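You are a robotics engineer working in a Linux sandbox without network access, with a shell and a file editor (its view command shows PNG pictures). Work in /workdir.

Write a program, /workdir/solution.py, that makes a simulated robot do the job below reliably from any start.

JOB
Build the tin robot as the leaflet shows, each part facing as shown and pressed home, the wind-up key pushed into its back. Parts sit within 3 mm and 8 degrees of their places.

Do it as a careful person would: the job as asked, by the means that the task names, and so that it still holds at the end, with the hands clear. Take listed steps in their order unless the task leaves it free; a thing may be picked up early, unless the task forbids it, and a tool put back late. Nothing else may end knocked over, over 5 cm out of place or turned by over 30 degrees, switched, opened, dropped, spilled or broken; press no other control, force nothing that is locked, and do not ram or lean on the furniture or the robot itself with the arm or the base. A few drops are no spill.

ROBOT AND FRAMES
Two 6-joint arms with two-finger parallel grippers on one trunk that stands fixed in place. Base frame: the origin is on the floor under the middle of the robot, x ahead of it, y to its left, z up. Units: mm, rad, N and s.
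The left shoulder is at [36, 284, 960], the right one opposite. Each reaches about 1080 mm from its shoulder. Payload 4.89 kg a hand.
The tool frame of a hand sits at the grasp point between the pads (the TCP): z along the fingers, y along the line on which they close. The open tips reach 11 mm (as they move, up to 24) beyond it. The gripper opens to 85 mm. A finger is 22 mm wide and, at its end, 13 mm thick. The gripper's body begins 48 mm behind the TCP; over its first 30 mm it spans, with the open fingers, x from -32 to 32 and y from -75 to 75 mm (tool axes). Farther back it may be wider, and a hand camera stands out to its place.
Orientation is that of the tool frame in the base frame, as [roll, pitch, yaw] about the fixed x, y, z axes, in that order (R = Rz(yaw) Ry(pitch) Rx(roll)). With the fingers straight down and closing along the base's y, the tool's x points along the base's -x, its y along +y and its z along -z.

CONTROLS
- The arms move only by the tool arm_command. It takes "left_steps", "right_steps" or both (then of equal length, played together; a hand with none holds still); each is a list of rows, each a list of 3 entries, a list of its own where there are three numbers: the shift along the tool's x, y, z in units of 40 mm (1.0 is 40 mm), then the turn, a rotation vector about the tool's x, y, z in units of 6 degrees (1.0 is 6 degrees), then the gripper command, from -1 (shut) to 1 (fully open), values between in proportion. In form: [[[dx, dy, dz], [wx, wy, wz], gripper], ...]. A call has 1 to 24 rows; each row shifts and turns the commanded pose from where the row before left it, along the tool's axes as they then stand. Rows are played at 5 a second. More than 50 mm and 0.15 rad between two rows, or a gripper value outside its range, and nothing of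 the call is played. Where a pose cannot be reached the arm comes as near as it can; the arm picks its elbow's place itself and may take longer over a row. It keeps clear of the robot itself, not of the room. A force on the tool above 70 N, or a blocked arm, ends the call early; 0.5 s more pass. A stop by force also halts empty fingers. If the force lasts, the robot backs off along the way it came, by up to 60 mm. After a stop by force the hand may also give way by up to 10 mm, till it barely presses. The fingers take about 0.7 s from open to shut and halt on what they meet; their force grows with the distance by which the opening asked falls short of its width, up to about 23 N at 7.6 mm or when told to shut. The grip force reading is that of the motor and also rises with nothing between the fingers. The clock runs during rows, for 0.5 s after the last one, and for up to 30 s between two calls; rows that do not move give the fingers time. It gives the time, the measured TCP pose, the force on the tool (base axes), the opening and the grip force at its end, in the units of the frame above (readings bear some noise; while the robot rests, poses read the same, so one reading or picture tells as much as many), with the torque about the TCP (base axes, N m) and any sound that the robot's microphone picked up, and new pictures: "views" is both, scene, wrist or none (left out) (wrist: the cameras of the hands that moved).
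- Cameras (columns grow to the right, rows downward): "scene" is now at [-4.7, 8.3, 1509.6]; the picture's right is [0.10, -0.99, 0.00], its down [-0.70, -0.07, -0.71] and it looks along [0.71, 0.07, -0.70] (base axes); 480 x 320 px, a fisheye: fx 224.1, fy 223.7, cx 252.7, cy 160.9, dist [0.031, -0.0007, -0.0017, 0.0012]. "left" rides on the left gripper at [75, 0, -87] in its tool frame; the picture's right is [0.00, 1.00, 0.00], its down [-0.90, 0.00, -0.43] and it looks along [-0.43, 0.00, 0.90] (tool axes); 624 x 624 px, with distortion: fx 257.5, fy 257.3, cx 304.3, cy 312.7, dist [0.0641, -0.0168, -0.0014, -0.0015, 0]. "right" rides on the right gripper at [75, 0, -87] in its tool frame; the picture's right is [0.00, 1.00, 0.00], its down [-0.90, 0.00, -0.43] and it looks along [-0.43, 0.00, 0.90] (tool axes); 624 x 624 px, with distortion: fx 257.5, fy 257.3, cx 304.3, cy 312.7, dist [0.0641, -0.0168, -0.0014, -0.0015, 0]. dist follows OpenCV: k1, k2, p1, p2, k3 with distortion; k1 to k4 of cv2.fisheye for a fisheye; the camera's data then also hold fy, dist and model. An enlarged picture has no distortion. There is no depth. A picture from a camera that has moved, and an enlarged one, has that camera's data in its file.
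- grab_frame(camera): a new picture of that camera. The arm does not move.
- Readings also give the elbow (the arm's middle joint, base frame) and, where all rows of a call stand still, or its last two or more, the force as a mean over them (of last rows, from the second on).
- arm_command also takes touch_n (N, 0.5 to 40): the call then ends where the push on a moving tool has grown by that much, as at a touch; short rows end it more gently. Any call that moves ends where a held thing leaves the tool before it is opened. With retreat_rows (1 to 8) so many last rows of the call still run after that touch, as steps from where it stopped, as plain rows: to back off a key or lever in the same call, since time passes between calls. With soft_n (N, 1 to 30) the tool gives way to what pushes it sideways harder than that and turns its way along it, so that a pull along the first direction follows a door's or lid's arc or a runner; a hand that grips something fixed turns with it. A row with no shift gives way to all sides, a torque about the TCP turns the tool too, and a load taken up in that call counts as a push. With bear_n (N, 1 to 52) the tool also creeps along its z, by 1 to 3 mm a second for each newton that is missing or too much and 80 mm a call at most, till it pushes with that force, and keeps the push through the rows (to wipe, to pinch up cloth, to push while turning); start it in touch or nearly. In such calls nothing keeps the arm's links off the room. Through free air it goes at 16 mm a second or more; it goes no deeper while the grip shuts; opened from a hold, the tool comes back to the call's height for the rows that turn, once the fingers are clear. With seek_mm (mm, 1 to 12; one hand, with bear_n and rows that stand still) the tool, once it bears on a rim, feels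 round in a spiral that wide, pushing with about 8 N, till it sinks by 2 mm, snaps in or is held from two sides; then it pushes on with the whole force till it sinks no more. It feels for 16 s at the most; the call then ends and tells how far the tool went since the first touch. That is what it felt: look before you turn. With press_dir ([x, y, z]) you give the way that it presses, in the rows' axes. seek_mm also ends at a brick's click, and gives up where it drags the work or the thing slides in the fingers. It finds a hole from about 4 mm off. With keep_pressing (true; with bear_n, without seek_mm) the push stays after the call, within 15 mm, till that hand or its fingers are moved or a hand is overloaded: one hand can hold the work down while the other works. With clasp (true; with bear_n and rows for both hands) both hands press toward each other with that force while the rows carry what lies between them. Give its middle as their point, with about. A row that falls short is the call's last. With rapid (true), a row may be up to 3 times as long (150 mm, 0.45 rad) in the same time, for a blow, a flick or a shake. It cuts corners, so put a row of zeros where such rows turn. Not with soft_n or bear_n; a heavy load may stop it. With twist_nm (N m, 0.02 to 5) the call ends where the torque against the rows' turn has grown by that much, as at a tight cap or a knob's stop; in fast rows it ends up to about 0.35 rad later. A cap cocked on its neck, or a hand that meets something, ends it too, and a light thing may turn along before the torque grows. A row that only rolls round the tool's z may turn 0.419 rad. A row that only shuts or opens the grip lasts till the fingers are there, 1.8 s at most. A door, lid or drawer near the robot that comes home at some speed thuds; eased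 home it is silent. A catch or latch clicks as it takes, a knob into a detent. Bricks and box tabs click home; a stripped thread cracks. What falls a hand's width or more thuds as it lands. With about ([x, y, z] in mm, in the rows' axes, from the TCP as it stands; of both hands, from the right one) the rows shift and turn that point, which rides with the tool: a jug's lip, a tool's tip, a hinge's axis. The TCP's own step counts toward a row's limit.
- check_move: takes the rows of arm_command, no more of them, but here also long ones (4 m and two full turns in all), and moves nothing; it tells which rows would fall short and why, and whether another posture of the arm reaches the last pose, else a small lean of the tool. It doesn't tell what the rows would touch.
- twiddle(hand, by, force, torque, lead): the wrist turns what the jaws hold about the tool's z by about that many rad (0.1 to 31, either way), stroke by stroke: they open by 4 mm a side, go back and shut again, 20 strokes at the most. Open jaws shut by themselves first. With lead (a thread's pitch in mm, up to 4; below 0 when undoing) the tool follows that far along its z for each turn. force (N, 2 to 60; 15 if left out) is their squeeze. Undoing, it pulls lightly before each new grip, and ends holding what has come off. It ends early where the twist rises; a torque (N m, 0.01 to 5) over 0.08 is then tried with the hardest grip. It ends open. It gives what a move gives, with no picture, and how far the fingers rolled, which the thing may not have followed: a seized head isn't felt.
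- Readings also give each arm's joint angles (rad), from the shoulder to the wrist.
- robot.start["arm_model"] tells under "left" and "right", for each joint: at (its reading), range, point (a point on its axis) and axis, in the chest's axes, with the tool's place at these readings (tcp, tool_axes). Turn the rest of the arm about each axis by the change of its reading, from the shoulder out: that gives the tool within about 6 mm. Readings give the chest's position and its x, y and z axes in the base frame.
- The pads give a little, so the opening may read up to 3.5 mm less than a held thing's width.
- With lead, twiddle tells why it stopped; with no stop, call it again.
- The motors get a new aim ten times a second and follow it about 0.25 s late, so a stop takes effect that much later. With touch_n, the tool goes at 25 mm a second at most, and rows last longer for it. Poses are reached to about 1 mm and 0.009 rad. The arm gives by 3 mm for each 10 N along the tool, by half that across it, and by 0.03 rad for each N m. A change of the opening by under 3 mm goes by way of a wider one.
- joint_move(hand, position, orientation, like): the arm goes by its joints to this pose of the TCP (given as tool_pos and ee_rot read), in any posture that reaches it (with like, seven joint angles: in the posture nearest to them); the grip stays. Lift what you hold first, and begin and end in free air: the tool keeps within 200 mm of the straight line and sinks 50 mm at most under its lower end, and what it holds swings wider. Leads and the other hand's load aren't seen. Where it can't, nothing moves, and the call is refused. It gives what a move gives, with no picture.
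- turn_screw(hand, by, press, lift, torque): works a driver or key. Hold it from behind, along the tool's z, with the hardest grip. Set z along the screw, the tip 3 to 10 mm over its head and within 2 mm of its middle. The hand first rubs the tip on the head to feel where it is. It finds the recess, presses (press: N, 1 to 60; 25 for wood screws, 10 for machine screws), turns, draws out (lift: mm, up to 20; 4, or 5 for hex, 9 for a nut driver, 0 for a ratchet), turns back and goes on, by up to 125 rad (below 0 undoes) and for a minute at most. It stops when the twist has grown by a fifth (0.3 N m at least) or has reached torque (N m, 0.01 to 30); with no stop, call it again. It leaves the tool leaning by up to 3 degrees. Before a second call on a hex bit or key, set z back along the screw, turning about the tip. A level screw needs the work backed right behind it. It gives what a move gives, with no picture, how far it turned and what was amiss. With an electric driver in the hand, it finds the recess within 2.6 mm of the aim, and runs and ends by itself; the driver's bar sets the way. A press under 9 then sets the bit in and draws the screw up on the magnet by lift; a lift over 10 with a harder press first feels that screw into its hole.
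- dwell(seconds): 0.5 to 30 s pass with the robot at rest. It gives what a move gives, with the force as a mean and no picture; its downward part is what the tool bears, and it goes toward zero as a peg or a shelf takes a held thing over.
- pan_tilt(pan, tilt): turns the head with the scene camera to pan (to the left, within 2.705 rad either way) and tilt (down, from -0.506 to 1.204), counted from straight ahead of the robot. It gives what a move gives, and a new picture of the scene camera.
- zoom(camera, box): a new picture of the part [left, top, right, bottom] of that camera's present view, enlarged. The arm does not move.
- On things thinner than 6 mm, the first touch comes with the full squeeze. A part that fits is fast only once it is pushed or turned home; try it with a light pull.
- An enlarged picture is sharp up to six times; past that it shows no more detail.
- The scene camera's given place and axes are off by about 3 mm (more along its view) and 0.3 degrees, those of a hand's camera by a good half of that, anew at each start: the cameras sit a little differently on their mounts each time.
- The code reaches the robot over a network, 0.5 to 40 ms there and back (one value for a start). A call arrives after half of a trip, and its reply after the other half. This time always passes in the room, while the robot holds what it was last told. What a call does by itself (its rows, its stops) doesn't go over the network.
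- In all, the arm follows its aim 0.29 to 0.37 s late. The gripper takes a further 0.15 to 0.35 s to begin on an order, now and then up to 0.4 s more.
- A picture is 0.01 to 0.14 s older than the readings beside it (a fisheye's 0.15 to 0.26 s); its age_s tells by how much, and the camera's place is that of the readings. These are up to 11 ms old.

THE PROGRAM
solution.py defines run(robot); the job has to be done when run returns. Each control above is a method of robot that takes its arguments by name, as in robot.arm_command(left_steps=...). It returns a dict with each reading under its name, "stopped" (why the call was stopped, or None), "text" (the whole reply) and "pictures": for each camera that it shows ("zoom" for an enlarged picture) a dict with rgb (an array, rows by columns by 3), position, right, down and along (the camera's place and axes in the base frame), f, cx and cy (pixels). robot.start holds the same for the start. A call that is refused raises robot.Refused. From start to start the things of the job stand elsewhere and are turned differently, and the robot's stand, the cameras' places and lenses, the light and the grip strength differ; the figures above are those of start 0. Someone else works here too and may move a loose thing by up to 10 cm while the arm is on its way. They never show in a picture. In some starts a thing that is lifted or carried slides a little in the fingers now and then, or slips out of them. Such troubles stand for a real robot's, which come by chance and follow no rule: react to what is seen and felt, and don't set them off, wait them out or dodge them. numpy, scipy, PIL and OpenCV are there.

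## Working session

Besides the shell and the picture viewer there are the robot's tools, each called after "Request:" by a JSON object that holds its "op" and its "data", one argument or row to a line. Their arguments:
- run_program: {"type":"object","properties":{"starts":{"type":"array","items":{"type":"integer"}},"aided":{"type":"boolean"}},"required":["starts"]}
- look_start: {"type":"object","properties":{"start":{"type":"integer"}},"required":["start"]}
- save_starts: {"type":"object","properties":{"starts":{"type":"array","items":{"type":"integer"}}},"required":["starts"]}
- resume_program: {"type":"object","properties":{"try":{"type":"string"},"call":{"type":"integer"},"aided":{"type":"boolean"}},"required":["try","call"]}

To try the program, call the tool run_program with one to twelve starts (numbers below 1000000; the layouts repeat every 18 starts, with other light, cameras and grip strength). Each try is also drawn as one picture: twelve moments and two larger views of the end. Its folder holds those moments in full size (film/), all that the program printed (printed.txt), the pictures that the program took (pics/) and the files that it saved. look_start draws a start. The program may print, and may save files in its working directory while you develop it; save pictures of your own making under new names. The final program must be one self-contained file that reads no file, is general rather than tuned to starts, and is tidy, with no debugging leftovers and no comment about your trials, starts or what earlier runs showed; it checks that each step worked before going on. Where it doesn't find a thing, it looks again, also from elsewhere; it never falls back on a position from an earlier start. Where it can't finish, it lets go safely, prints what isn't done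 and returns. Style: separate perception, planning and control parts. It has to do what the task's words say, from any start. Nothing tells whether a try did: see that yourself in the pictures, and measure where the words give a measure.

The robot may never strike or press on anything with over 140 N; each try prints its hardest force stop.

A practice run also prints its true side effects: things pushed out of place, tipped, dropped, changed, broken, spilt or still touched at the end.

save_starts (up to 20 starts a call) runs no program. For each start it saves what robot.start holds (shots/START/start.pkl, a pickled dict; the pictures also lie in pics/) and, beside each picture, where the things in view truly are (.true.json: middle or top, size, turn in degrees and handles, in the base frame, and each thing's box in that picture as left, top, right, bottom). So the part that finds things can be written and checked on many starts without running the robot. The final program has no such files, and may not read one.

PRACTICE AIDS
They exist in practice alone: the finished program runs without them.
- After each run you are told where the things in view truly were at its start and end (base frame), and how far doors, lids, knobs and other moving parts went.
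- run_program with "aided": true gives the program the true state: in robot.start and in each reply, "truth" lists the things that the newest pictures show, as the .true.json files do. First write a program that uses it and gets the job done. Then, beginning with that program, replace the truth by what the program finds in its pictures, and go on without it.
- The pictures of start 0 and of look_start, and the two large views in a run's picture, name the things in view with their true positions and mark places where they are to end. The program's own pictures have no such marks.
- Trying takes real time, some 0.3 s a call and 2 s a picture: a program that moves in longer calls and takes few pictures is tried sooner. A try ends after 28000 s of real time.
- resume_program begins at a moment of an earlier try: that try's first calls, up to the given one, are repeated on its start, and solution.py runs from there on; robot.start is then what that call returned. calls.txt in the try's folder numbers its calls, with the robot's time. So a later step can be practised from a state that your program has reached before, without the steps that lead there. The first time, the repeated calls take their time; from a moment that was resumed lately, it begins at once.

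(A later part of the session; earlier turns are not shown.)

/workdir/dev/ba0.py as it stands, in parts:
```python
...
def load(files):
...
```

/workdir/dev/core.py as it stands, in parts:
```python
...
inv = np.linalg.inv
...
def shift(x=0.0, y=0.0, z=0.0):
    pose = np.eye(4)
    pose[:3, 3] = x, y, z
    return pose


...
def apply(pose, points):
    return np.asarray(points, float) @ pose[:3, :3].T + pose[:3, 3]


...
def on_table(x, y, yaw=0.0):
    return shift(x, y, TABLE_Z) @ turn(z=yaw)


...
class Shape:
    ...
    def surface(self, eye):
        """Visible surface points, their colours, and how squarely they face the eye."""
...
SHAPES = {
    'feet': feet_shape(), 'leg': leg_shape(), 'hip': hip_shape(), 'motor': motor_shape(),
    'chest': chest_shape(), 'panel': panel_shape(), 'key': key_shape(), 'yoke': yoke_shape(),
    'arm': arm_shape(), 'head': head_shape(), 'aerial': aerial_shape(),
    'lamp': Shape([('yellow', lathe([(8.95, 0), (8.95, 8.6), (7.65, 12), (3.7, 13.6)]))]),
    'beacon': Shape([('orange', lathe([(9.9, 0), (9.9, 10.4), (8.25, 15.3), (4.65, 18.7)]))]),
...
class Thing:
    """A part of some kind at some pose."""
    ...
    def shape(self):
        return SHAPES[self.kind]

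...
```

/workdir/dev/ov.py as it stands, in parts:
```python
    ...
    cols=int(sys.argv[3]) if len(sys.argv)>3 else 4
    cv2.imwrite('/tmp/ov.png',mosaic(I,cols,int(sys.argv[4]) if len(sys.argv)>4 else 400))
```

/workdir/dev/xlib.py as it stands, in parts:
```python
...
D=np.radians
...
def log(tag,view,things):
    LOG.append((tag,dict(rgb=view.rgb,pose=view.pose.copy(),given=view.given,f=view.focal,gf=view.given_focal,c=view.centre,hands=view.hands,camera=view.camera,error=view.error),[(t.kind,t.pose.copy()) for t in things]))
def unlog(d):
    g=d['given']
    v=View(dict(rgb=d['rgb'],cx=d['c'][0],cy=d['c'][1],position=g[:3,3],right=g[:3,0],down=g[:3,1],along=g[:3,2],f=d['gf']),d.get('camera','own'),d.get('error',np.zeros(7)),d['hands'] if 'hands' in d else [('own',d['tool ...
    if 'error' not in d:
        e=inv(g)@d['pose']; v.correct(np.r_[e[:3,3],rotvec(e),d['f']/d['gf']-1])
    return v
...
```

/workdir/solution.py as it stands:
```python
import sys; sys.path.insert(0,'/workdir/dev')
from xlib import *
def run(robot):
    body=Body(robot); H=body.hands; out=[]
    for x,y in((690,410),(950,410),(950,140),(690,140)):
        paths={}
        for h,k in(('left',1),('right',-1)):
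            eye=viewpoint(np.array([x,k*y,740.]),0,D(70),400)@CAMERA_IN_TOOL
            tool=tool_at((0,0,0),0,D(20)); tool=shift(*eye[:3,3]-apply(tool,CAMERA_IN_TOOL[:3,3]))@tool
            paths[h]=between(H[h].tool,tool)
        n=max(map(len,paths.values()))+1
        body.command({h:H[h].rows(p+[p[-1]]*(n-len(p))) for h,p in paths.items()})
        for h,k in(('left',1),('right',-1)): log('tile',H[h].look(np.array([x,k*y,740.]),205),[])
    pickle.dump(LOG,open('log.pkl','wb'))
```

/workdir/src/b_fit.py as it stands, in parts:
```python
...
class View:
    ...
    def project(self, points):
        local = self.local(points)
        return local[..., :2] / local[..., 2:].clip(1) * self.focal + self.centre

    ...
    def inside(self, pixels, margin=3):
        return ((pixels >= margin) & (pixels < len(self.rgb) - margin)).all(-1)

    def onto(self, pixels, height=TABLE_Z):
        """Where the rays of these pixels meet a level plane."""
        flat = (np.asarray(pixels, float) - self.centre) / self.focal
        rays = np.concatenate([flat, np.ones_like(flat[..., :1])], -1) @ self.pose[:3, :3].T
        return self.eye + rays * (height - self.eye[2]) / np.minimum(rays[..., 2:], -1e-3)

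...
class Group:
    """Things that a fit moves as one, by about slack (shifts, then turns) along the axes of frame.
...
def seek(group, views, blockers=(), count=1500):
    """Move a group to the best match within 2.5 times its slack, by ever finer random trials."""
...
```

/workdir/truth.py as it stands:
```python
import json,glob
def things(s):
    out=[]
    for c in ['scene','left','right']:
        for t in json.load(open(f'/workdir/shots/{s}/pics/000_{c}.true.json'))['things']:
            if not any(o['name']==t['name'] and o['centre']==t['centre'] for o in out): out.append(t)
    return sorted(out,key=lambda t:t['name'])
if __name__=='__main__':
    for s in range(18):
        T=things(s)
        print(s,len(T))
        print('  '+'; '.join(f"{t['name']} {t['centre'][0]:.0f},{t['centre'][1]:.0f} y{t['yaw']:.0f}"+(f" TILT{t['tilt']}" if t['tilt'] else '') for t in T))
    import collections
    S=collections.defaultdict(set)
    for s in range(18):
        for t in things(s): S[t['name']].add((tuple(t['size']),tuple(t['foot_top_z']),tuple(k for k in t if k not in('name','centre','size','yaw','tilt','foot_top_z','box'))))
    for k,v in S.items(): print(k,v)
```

View /tmp/tiles.png

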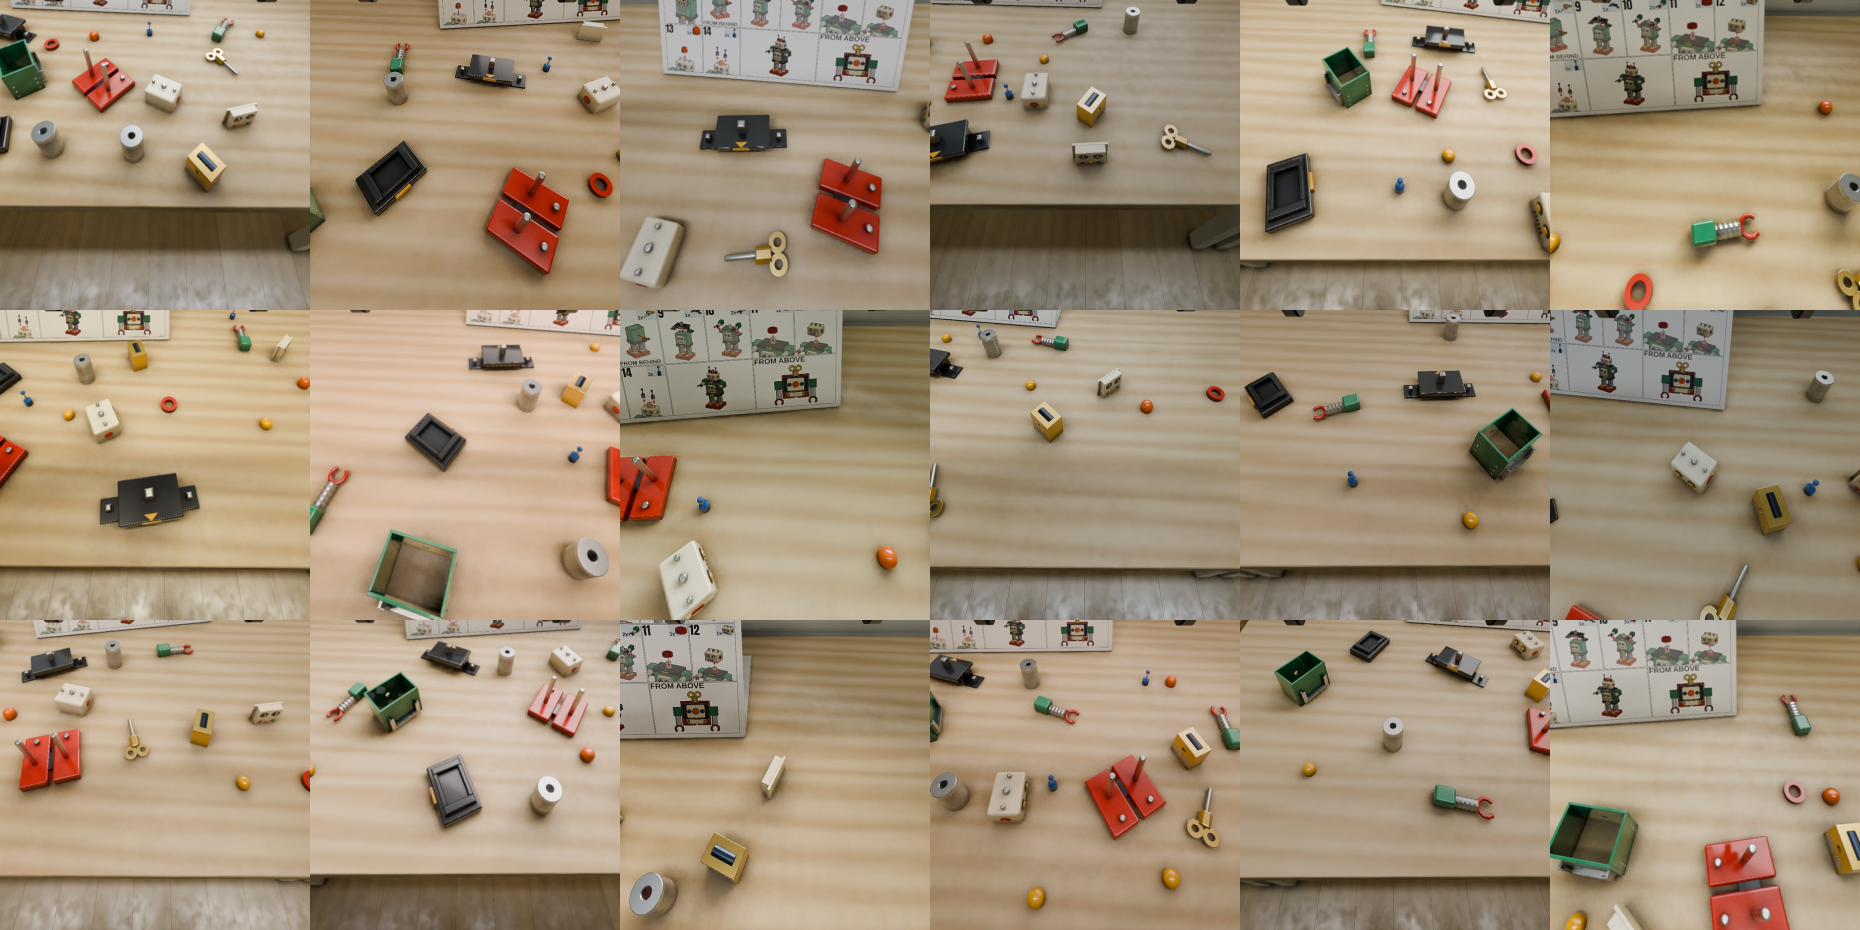

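```bash
cd /workdir && cat > dev/tr.py <<'E'
import sys; sys.path.insert(0,'/workdir/dev'); sys.path.insert(0,'/workdir')
from xlib import *
import truth
NAME={'robot foot unit':'feet','toe lamp':'lamp','ribbed leg':'leg','hip block':'hip','clockwork motor':'motor','chest shell':'chest','dial panel':'panel','wind-up key':'key','shoulder yoke':'yoke','claw arm':'arm','neck collar':'collar','robot head':'head','head beacon':'beacon','aerial':'aerial'}
def true_things(s):
    out=[]
    for t in truth.things(s%18):
        if t['name'] in NAME:
            k=NAME[t['name']]; m=SHAPES[k].middle
            out.append(Thing(k,on_table(*t['centre'][:2],D(t['yaw']))@shift(-m[0],-m[1],0)))
    return out
def tiles(s): return [unlog(l[1]) for l in pickle.load(open(f'/workdir/dev/tiles/{s}.pkl','rb'))]
E
cat > /tmp/t.py <<'E'
from tr import *
import collections
C=collections.defaultdict(list)
AER={0:[(811.3,301.9),(951,-126)]}
for s in range(18):
    T=true_things(s)+[Thing('aerial',on_table(*p)) for p in AER.get(s,[])]
    for v in tiles(s):
        on=v.onto(np.stack(np.meshgrid(np.arange(0,624,8),np.arange(0,624,8)),-1)); m=(on[...,0]>650)&(on[...,0]<950)&(abs(on[...,1])<520)
        wood=np.median(v.smooth[::8,::8][m],axis=0)
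        f=lambda c:(lambda l:np.c_[l[:,0]-l[:,1],l[:,1]-l[:,2],l.max(1)])(np.log((c+.06*wood)/(1.06*wood)))
        C['wood'].append(f(v.smooth[::8,::8][m][::20]))
        for t in T:
            if not v.inside(v.project(t.middle),30): continue
            u=Thing(t.kind,t.pose); seek(Group([u],(3,3,.01,1e-4,1e-4,.01)),[v],count=200)
            p,c,fa=u.shape.surface(apply(inv(u.pose),v.eye)); px=v.project(apply(u.pose,p)); ok=v.inside(px)&(np.random.rand(len(p))<fa*(1 if t.kind=='aerial' else .3))
            F=f(v.smooth[tuple(px[ok].round().astype(int).T[::-1])])
            for k in set(c[ok]): C[k].append(F[c[ok]==k])
C={k:np.vstack(v) for k,v in C.items()}
pickle.dump(C,open('/workdir/dev/colours.pkl','wb'))
ims=[]
for k,F in C.items():
    print(k,len(F),np.median(F,0),(np.percentile(F,84,axis=0)-np.percentile(F,16,axis=0))/2)
    row=[]
    for a,b in((0,1),(2,1)):
        H=np.histogram2d(-F[:,b],F[:,a],80,[[-2,1.2],[-1.6,2] if a==0 else [-2.5,1.1]])[0]; H=np.sqrt(H/H.max())
        im=cv2.applyColorMap((H*255).astype(np.uint8),cv2.COLORMAP_INFERNO); im=cv2.resize(im,(180,180),interpolation=0); cv2.line(im,(0,112),(180,112),(90,90,90)); x0=80 if a==0 else 125; cv2.line(im,(x0,0),(x0,180),(90,90,90)); cv2.putText(im,k,(3,15),0,.5,(255,255,255)); row.append(im)
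    ims.append(np.vstack(row))
cv2.imwrite('/tmp/ov.png',np.hstack(ims))
E
cd dev && time python3 /tmp/t.py 2>&1 || PYTHONPATH=/workdir/dev python3 /tmp/t.py
```

```text
Traceback (most recent call last):
  File "/tmp/t.py", line 1, in <module>
    from tr import *
ModuleNotFoundError: No module named 'tr'
real	0m0.062s
user	0m0.057s
sys	0m0.004s
Traceback (most recent call last):
  File "/tmp/t.py", line 1, in <module>
    from tr import *
  File "/workdir/dev/tr.py", line 2, in <module>
    from xlib import *
  File "/workdir/dev/xlib.py", line 3, in <module>
    from core import *
  File "/workdir/dev/core.py", line 10, in <module>
    import cv2
ModuleNotFoundError: No module named 'cv2'
```

View /tmp/ov.png

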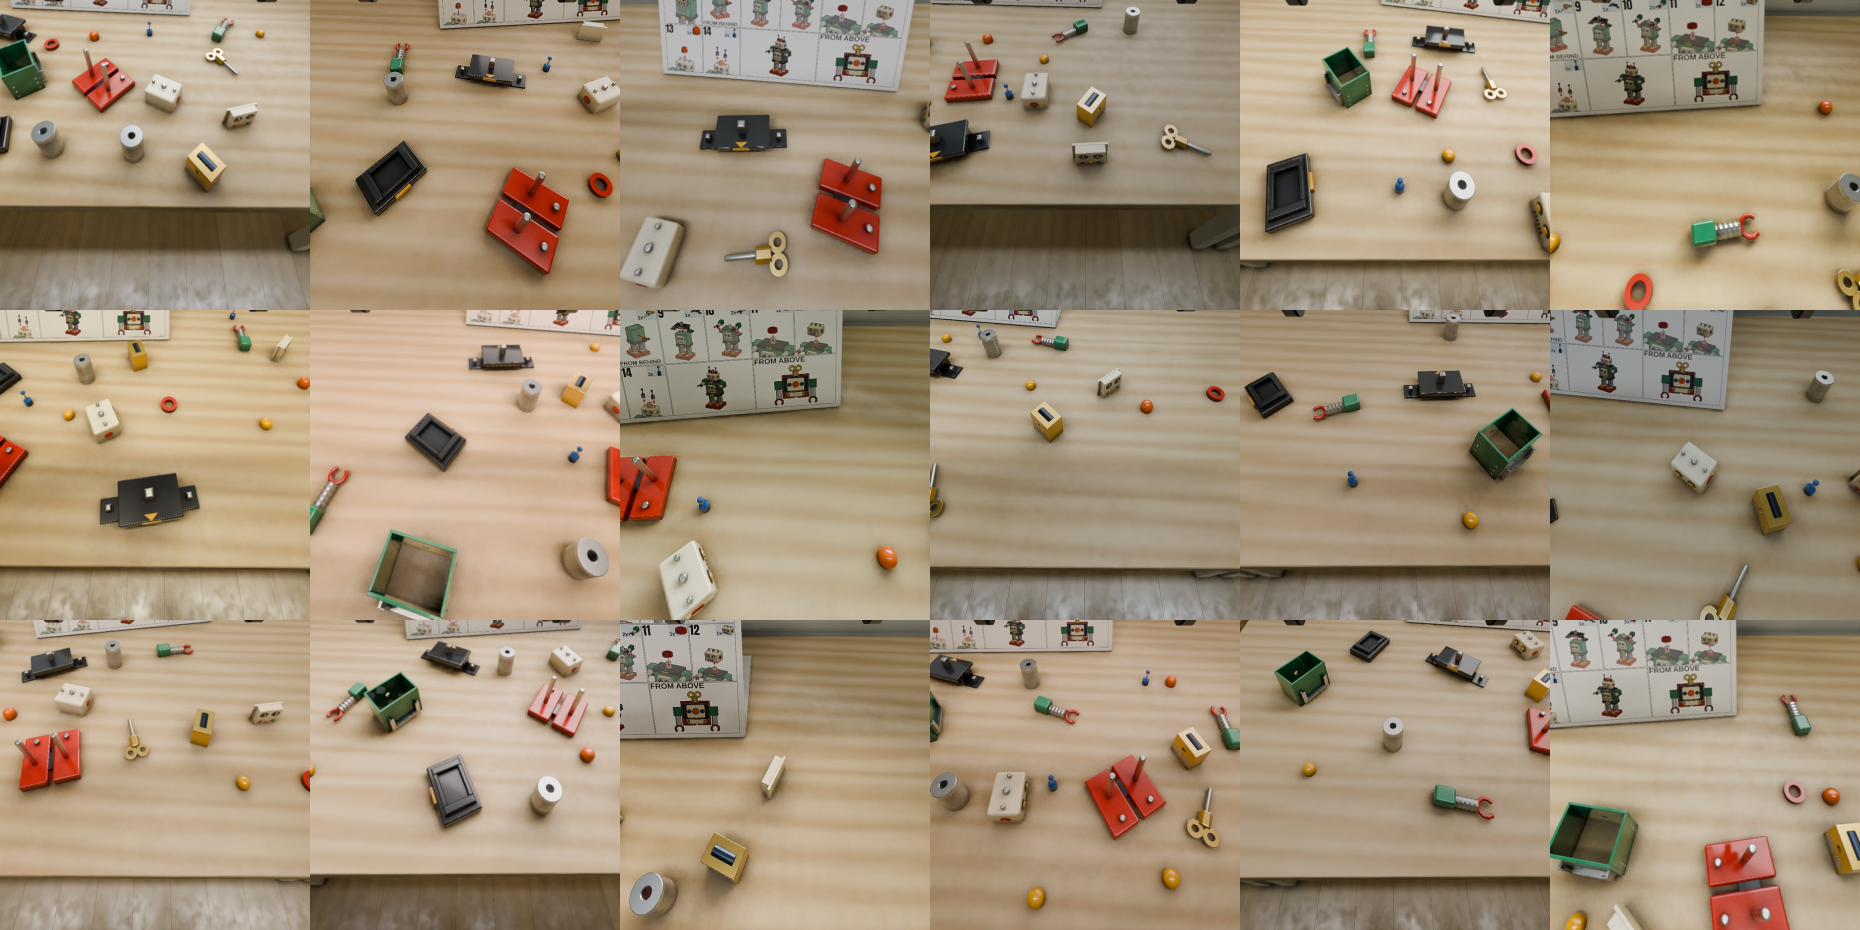

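```bash
cd /workdir; ls -la src dev dev/tiles; cat build.sh; cat /tmp/t.py; cat dev/tr.py
```

```text
dev:
total 105136
drwxr-xr-x 4 agent agent     4096 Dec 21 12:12 .
drwxr-xr-x 9 agent agent     4096 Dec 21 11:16 ..
drwxr-xr-x 2 agent agent     4096 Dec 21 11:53 __pycache__
-rw-r--r-- 1 agent agent  2340834 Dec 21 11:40 after_hip.pkl
-rw-r--r-- 1 agent agent     4621 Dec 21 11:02 ba0.py
-rw-r--r-- 1 agent agent    37762 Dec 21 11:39 core.py
-rw-r--r-- 1 agent agent  4674800 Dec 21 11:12 fing.pkl
-rw-r--r-- 1 agent agent     5337 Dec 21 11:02 fit0.pkl
-rw-r--r-- 1 agent agent     4433 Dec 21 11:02 geom0.py
-rw-r--r-- 1 agent agent  3506120 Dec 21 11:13 grip.pkl
-rw-r--r-- 1 agent agent     4624 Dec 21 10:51 lib0.py
-rw-r--r-- 1 agent agent     4700 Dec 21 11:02 models0.py
-rw-r--r-- 1 agent agent      884 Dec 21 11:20 ov.py
-rw-r--r-- 1 agent agent      595 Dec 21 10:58 show.py
-rw-r--r-- 1 agent agent     1618 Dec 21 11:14 t1.py
drwxr-xr-x 2 agent agent     4096 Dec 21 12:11 tiles
-rw-r--r-- 1 agent agent      759 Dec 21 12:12 tr.py
-rw-r--r-- 1 agent agent 97001850 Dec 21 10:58 views0.pkl
-rw-r--r-- 1 agent agent    11832 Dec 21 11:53 xlib.py

dev/tiles:
total 164456
drwxr-xr-x 2 agent agent    4096 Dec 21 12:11 .
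drwxr-xr-x 4 agent agent    4096 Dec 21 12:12 ..
-rw-r--r-- 1 agent agent 9352010 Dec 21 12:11 0.pkl
-rw-r--r-- 1 agent agent 9352010 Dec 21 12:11 1.pkl
-rw-r--r-- 1 agent agent 9352010 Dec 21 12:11 10.pkl
-rw-r--r-- 1 agent agent 9352010 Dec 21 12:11 11.pkl
-rw-r--r-- 1 agent agent 9352010 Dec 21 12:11 12.pkl
-rw-r--r-- 1 agent agent 9352010 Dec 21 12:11 13.pkl
-rw-r--r-- 1 agent agent 9352010 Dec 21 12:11 14.pkl
-rw-r--r-- 1 agent agent 9352010 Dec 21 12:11 15.pkl
-rw-r--r-- 1 agent agent 9352010 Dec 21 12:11 16.pkl
-rw-r--r-- 1 agent agent 9352010 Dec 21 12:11 17.pkl
-rw-r--r-- 1 agent agent 9352010 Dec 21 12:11 2.pkl
-rw-r--r-- 1 agent agent 9352010 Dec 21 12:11 3.pkl
-rw-r--r-- 1 agent agent 9352010 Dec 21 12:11 4.pkl
-rw-r--r-- 1 agent agent 9352010 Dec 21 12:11 5.pkl
-rw-r--r-- 1 agent agent 9352010 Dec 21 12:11 6.pkl
-rw-r--r-- 1 agent agent 9352010 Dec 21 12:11 7.pkl
-rw-r--r-- 1 agent agent 9352010 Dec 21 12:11 8.pkl
-rw-r--r-- 1 agent agent 9352010 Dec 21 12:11 9.pkl

src:
total 52
drwxr-xr-x 2 agent agent  4096 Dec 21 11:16 .
drwxr-xr-x 9 agent agent  4096 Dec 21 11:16 ..
-rw-r--r-- 1 agent agent 14137 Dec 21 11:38 a_shapes.py
-rw-r--r-- 1 agent agent 11456 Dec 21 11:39 b_fit.py
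-rw-r--r-- 1 agent agent  8625 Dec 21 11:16 d_plan.py
-rw-r--r-- 1 agent agent  3544 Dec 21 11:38 e_control.py
#!/bin/bash
# build.sh [extra dev file]: concatenates src into solution.py
cd /workdir; cat src/[a-z]_*.py > dev/core.py; cat dev/core.py "$@" > solution.py
from tr import *
import collections
C=collections.defaultdict(list)
AER={0:[(811.3,301.9),(951,-126)]}
for s in range(18):
    T=true_things(s)+[Thing('aerial',on_table(*p)) for p in AER.get(s,[])]
    for v in tiles(s):
        on=v.onto(np.stack(np.meshgrid(np.arange(0,624,8),np.arange(0,624,8)),-1)); m=(on[...,0]>650)&(on[...,0]<950)&(abs(on[...,1])<520)
        wood=np.median(v.smooth[::8,::8][m],axis=0)
        f=lambda c:(lambda l:np.c_[l[:,0]-l[:,1],l[:,1]-l[:,2],l.max(1)])(np.log((c+.06*wood)/(1.06*wood)))
        C['wood'].append(f(v.smooth[::8,::8][m][::20]))
        for t in T:
            if not v.inside(v.project(t.middle),30): continue
            u=Thing(t.kind,t.pose); seek(Group([u],(3,3,.01,1e-4,1e-4,.01)),[v],count=200)
            p,c,fa=u.shape.surface(apply(inv(u.pose),v.eye)); px=v.project(apply(u.pose,p)); ok=v.inside(px)&(np.random.rand(len(p))<fa*(1 if t.kind=='aerial' else .3))
            F=f(v.smooth[tuple(px[ok].round().astype(int).T[::-1])])
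            for k in set(c[ok]): C[k].append(F[c[ok]==k])
C={k:np.vstack(v) for k,v in C.items()}
pickle.dump(C,open('/workdir/dev/colours.pkl','wb'))
ims=[]
for k,F in C.items():
    print(k,len(F),np.median(F,0),(np.percentile(F,84,axis=0)-np.percentile(F,16,axis=0))/2)
    row=[]
    for a,b in((0,1),(2,1)):
        H=np.histogram2d(-F[:,b],F[:,a],80,[[-2,1.2],[-1.6,2] if a==0 else [-2.5,1.1]])[0]; H=np.sqrt(H/H.max())
        im=cv2.applyColorMap((H*255).astype(np.uint8),cv2.COLORMAP_INFERNO); im=cv2.resize(im,(180,180),interpolation=0); cv2.line(im,(0,112),(180,112),(90,90,90)); x0=80 if a==0 else 125; cv2.line(im,(x0,0),(x0,180),(90,90,90)); cv2.putText(im,k,(3,15),0,.5,(255,255,255)); row.append(im)
    ims.append(np.vstack(row))
cv2.imwrite('/tmp/ov.png',np.hstack(ims))
import sys; sys.path.insert(0,'/workdir/dev'); sys.path.insert(0,'/workdir')
from xlib import *
import truth
NAME={'robot foot unit':'feet','toe lamp':'lamp','ribbed leg':'leg','hip block':'hip','clockwork motor':'motor','chest shell':'chest','dial panel':'panel','wind-up key':'key','shoulder yoke':'yoke','claw arm':'arm','neck collar':'collar','robot head':'head','head beacon':'beacon','aerial':'aerial'}
def true_things(s):
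    out=[]
    for t in truth.things(s%18):
        if t['name'] in NAME:
            k=NAME[t['name']]; m=SHAPES[k].middle
            out.append(Thing(k,on_table(*t['centre'][:2],D(t['yaw']))@shift(-m[0],-m[1],0)))
    return out
def tiles(s): return [unlog(l[1]) for l in pickle.load(open(f'/workdir/dev/tiles/{s}.pkl','rb'))]
```

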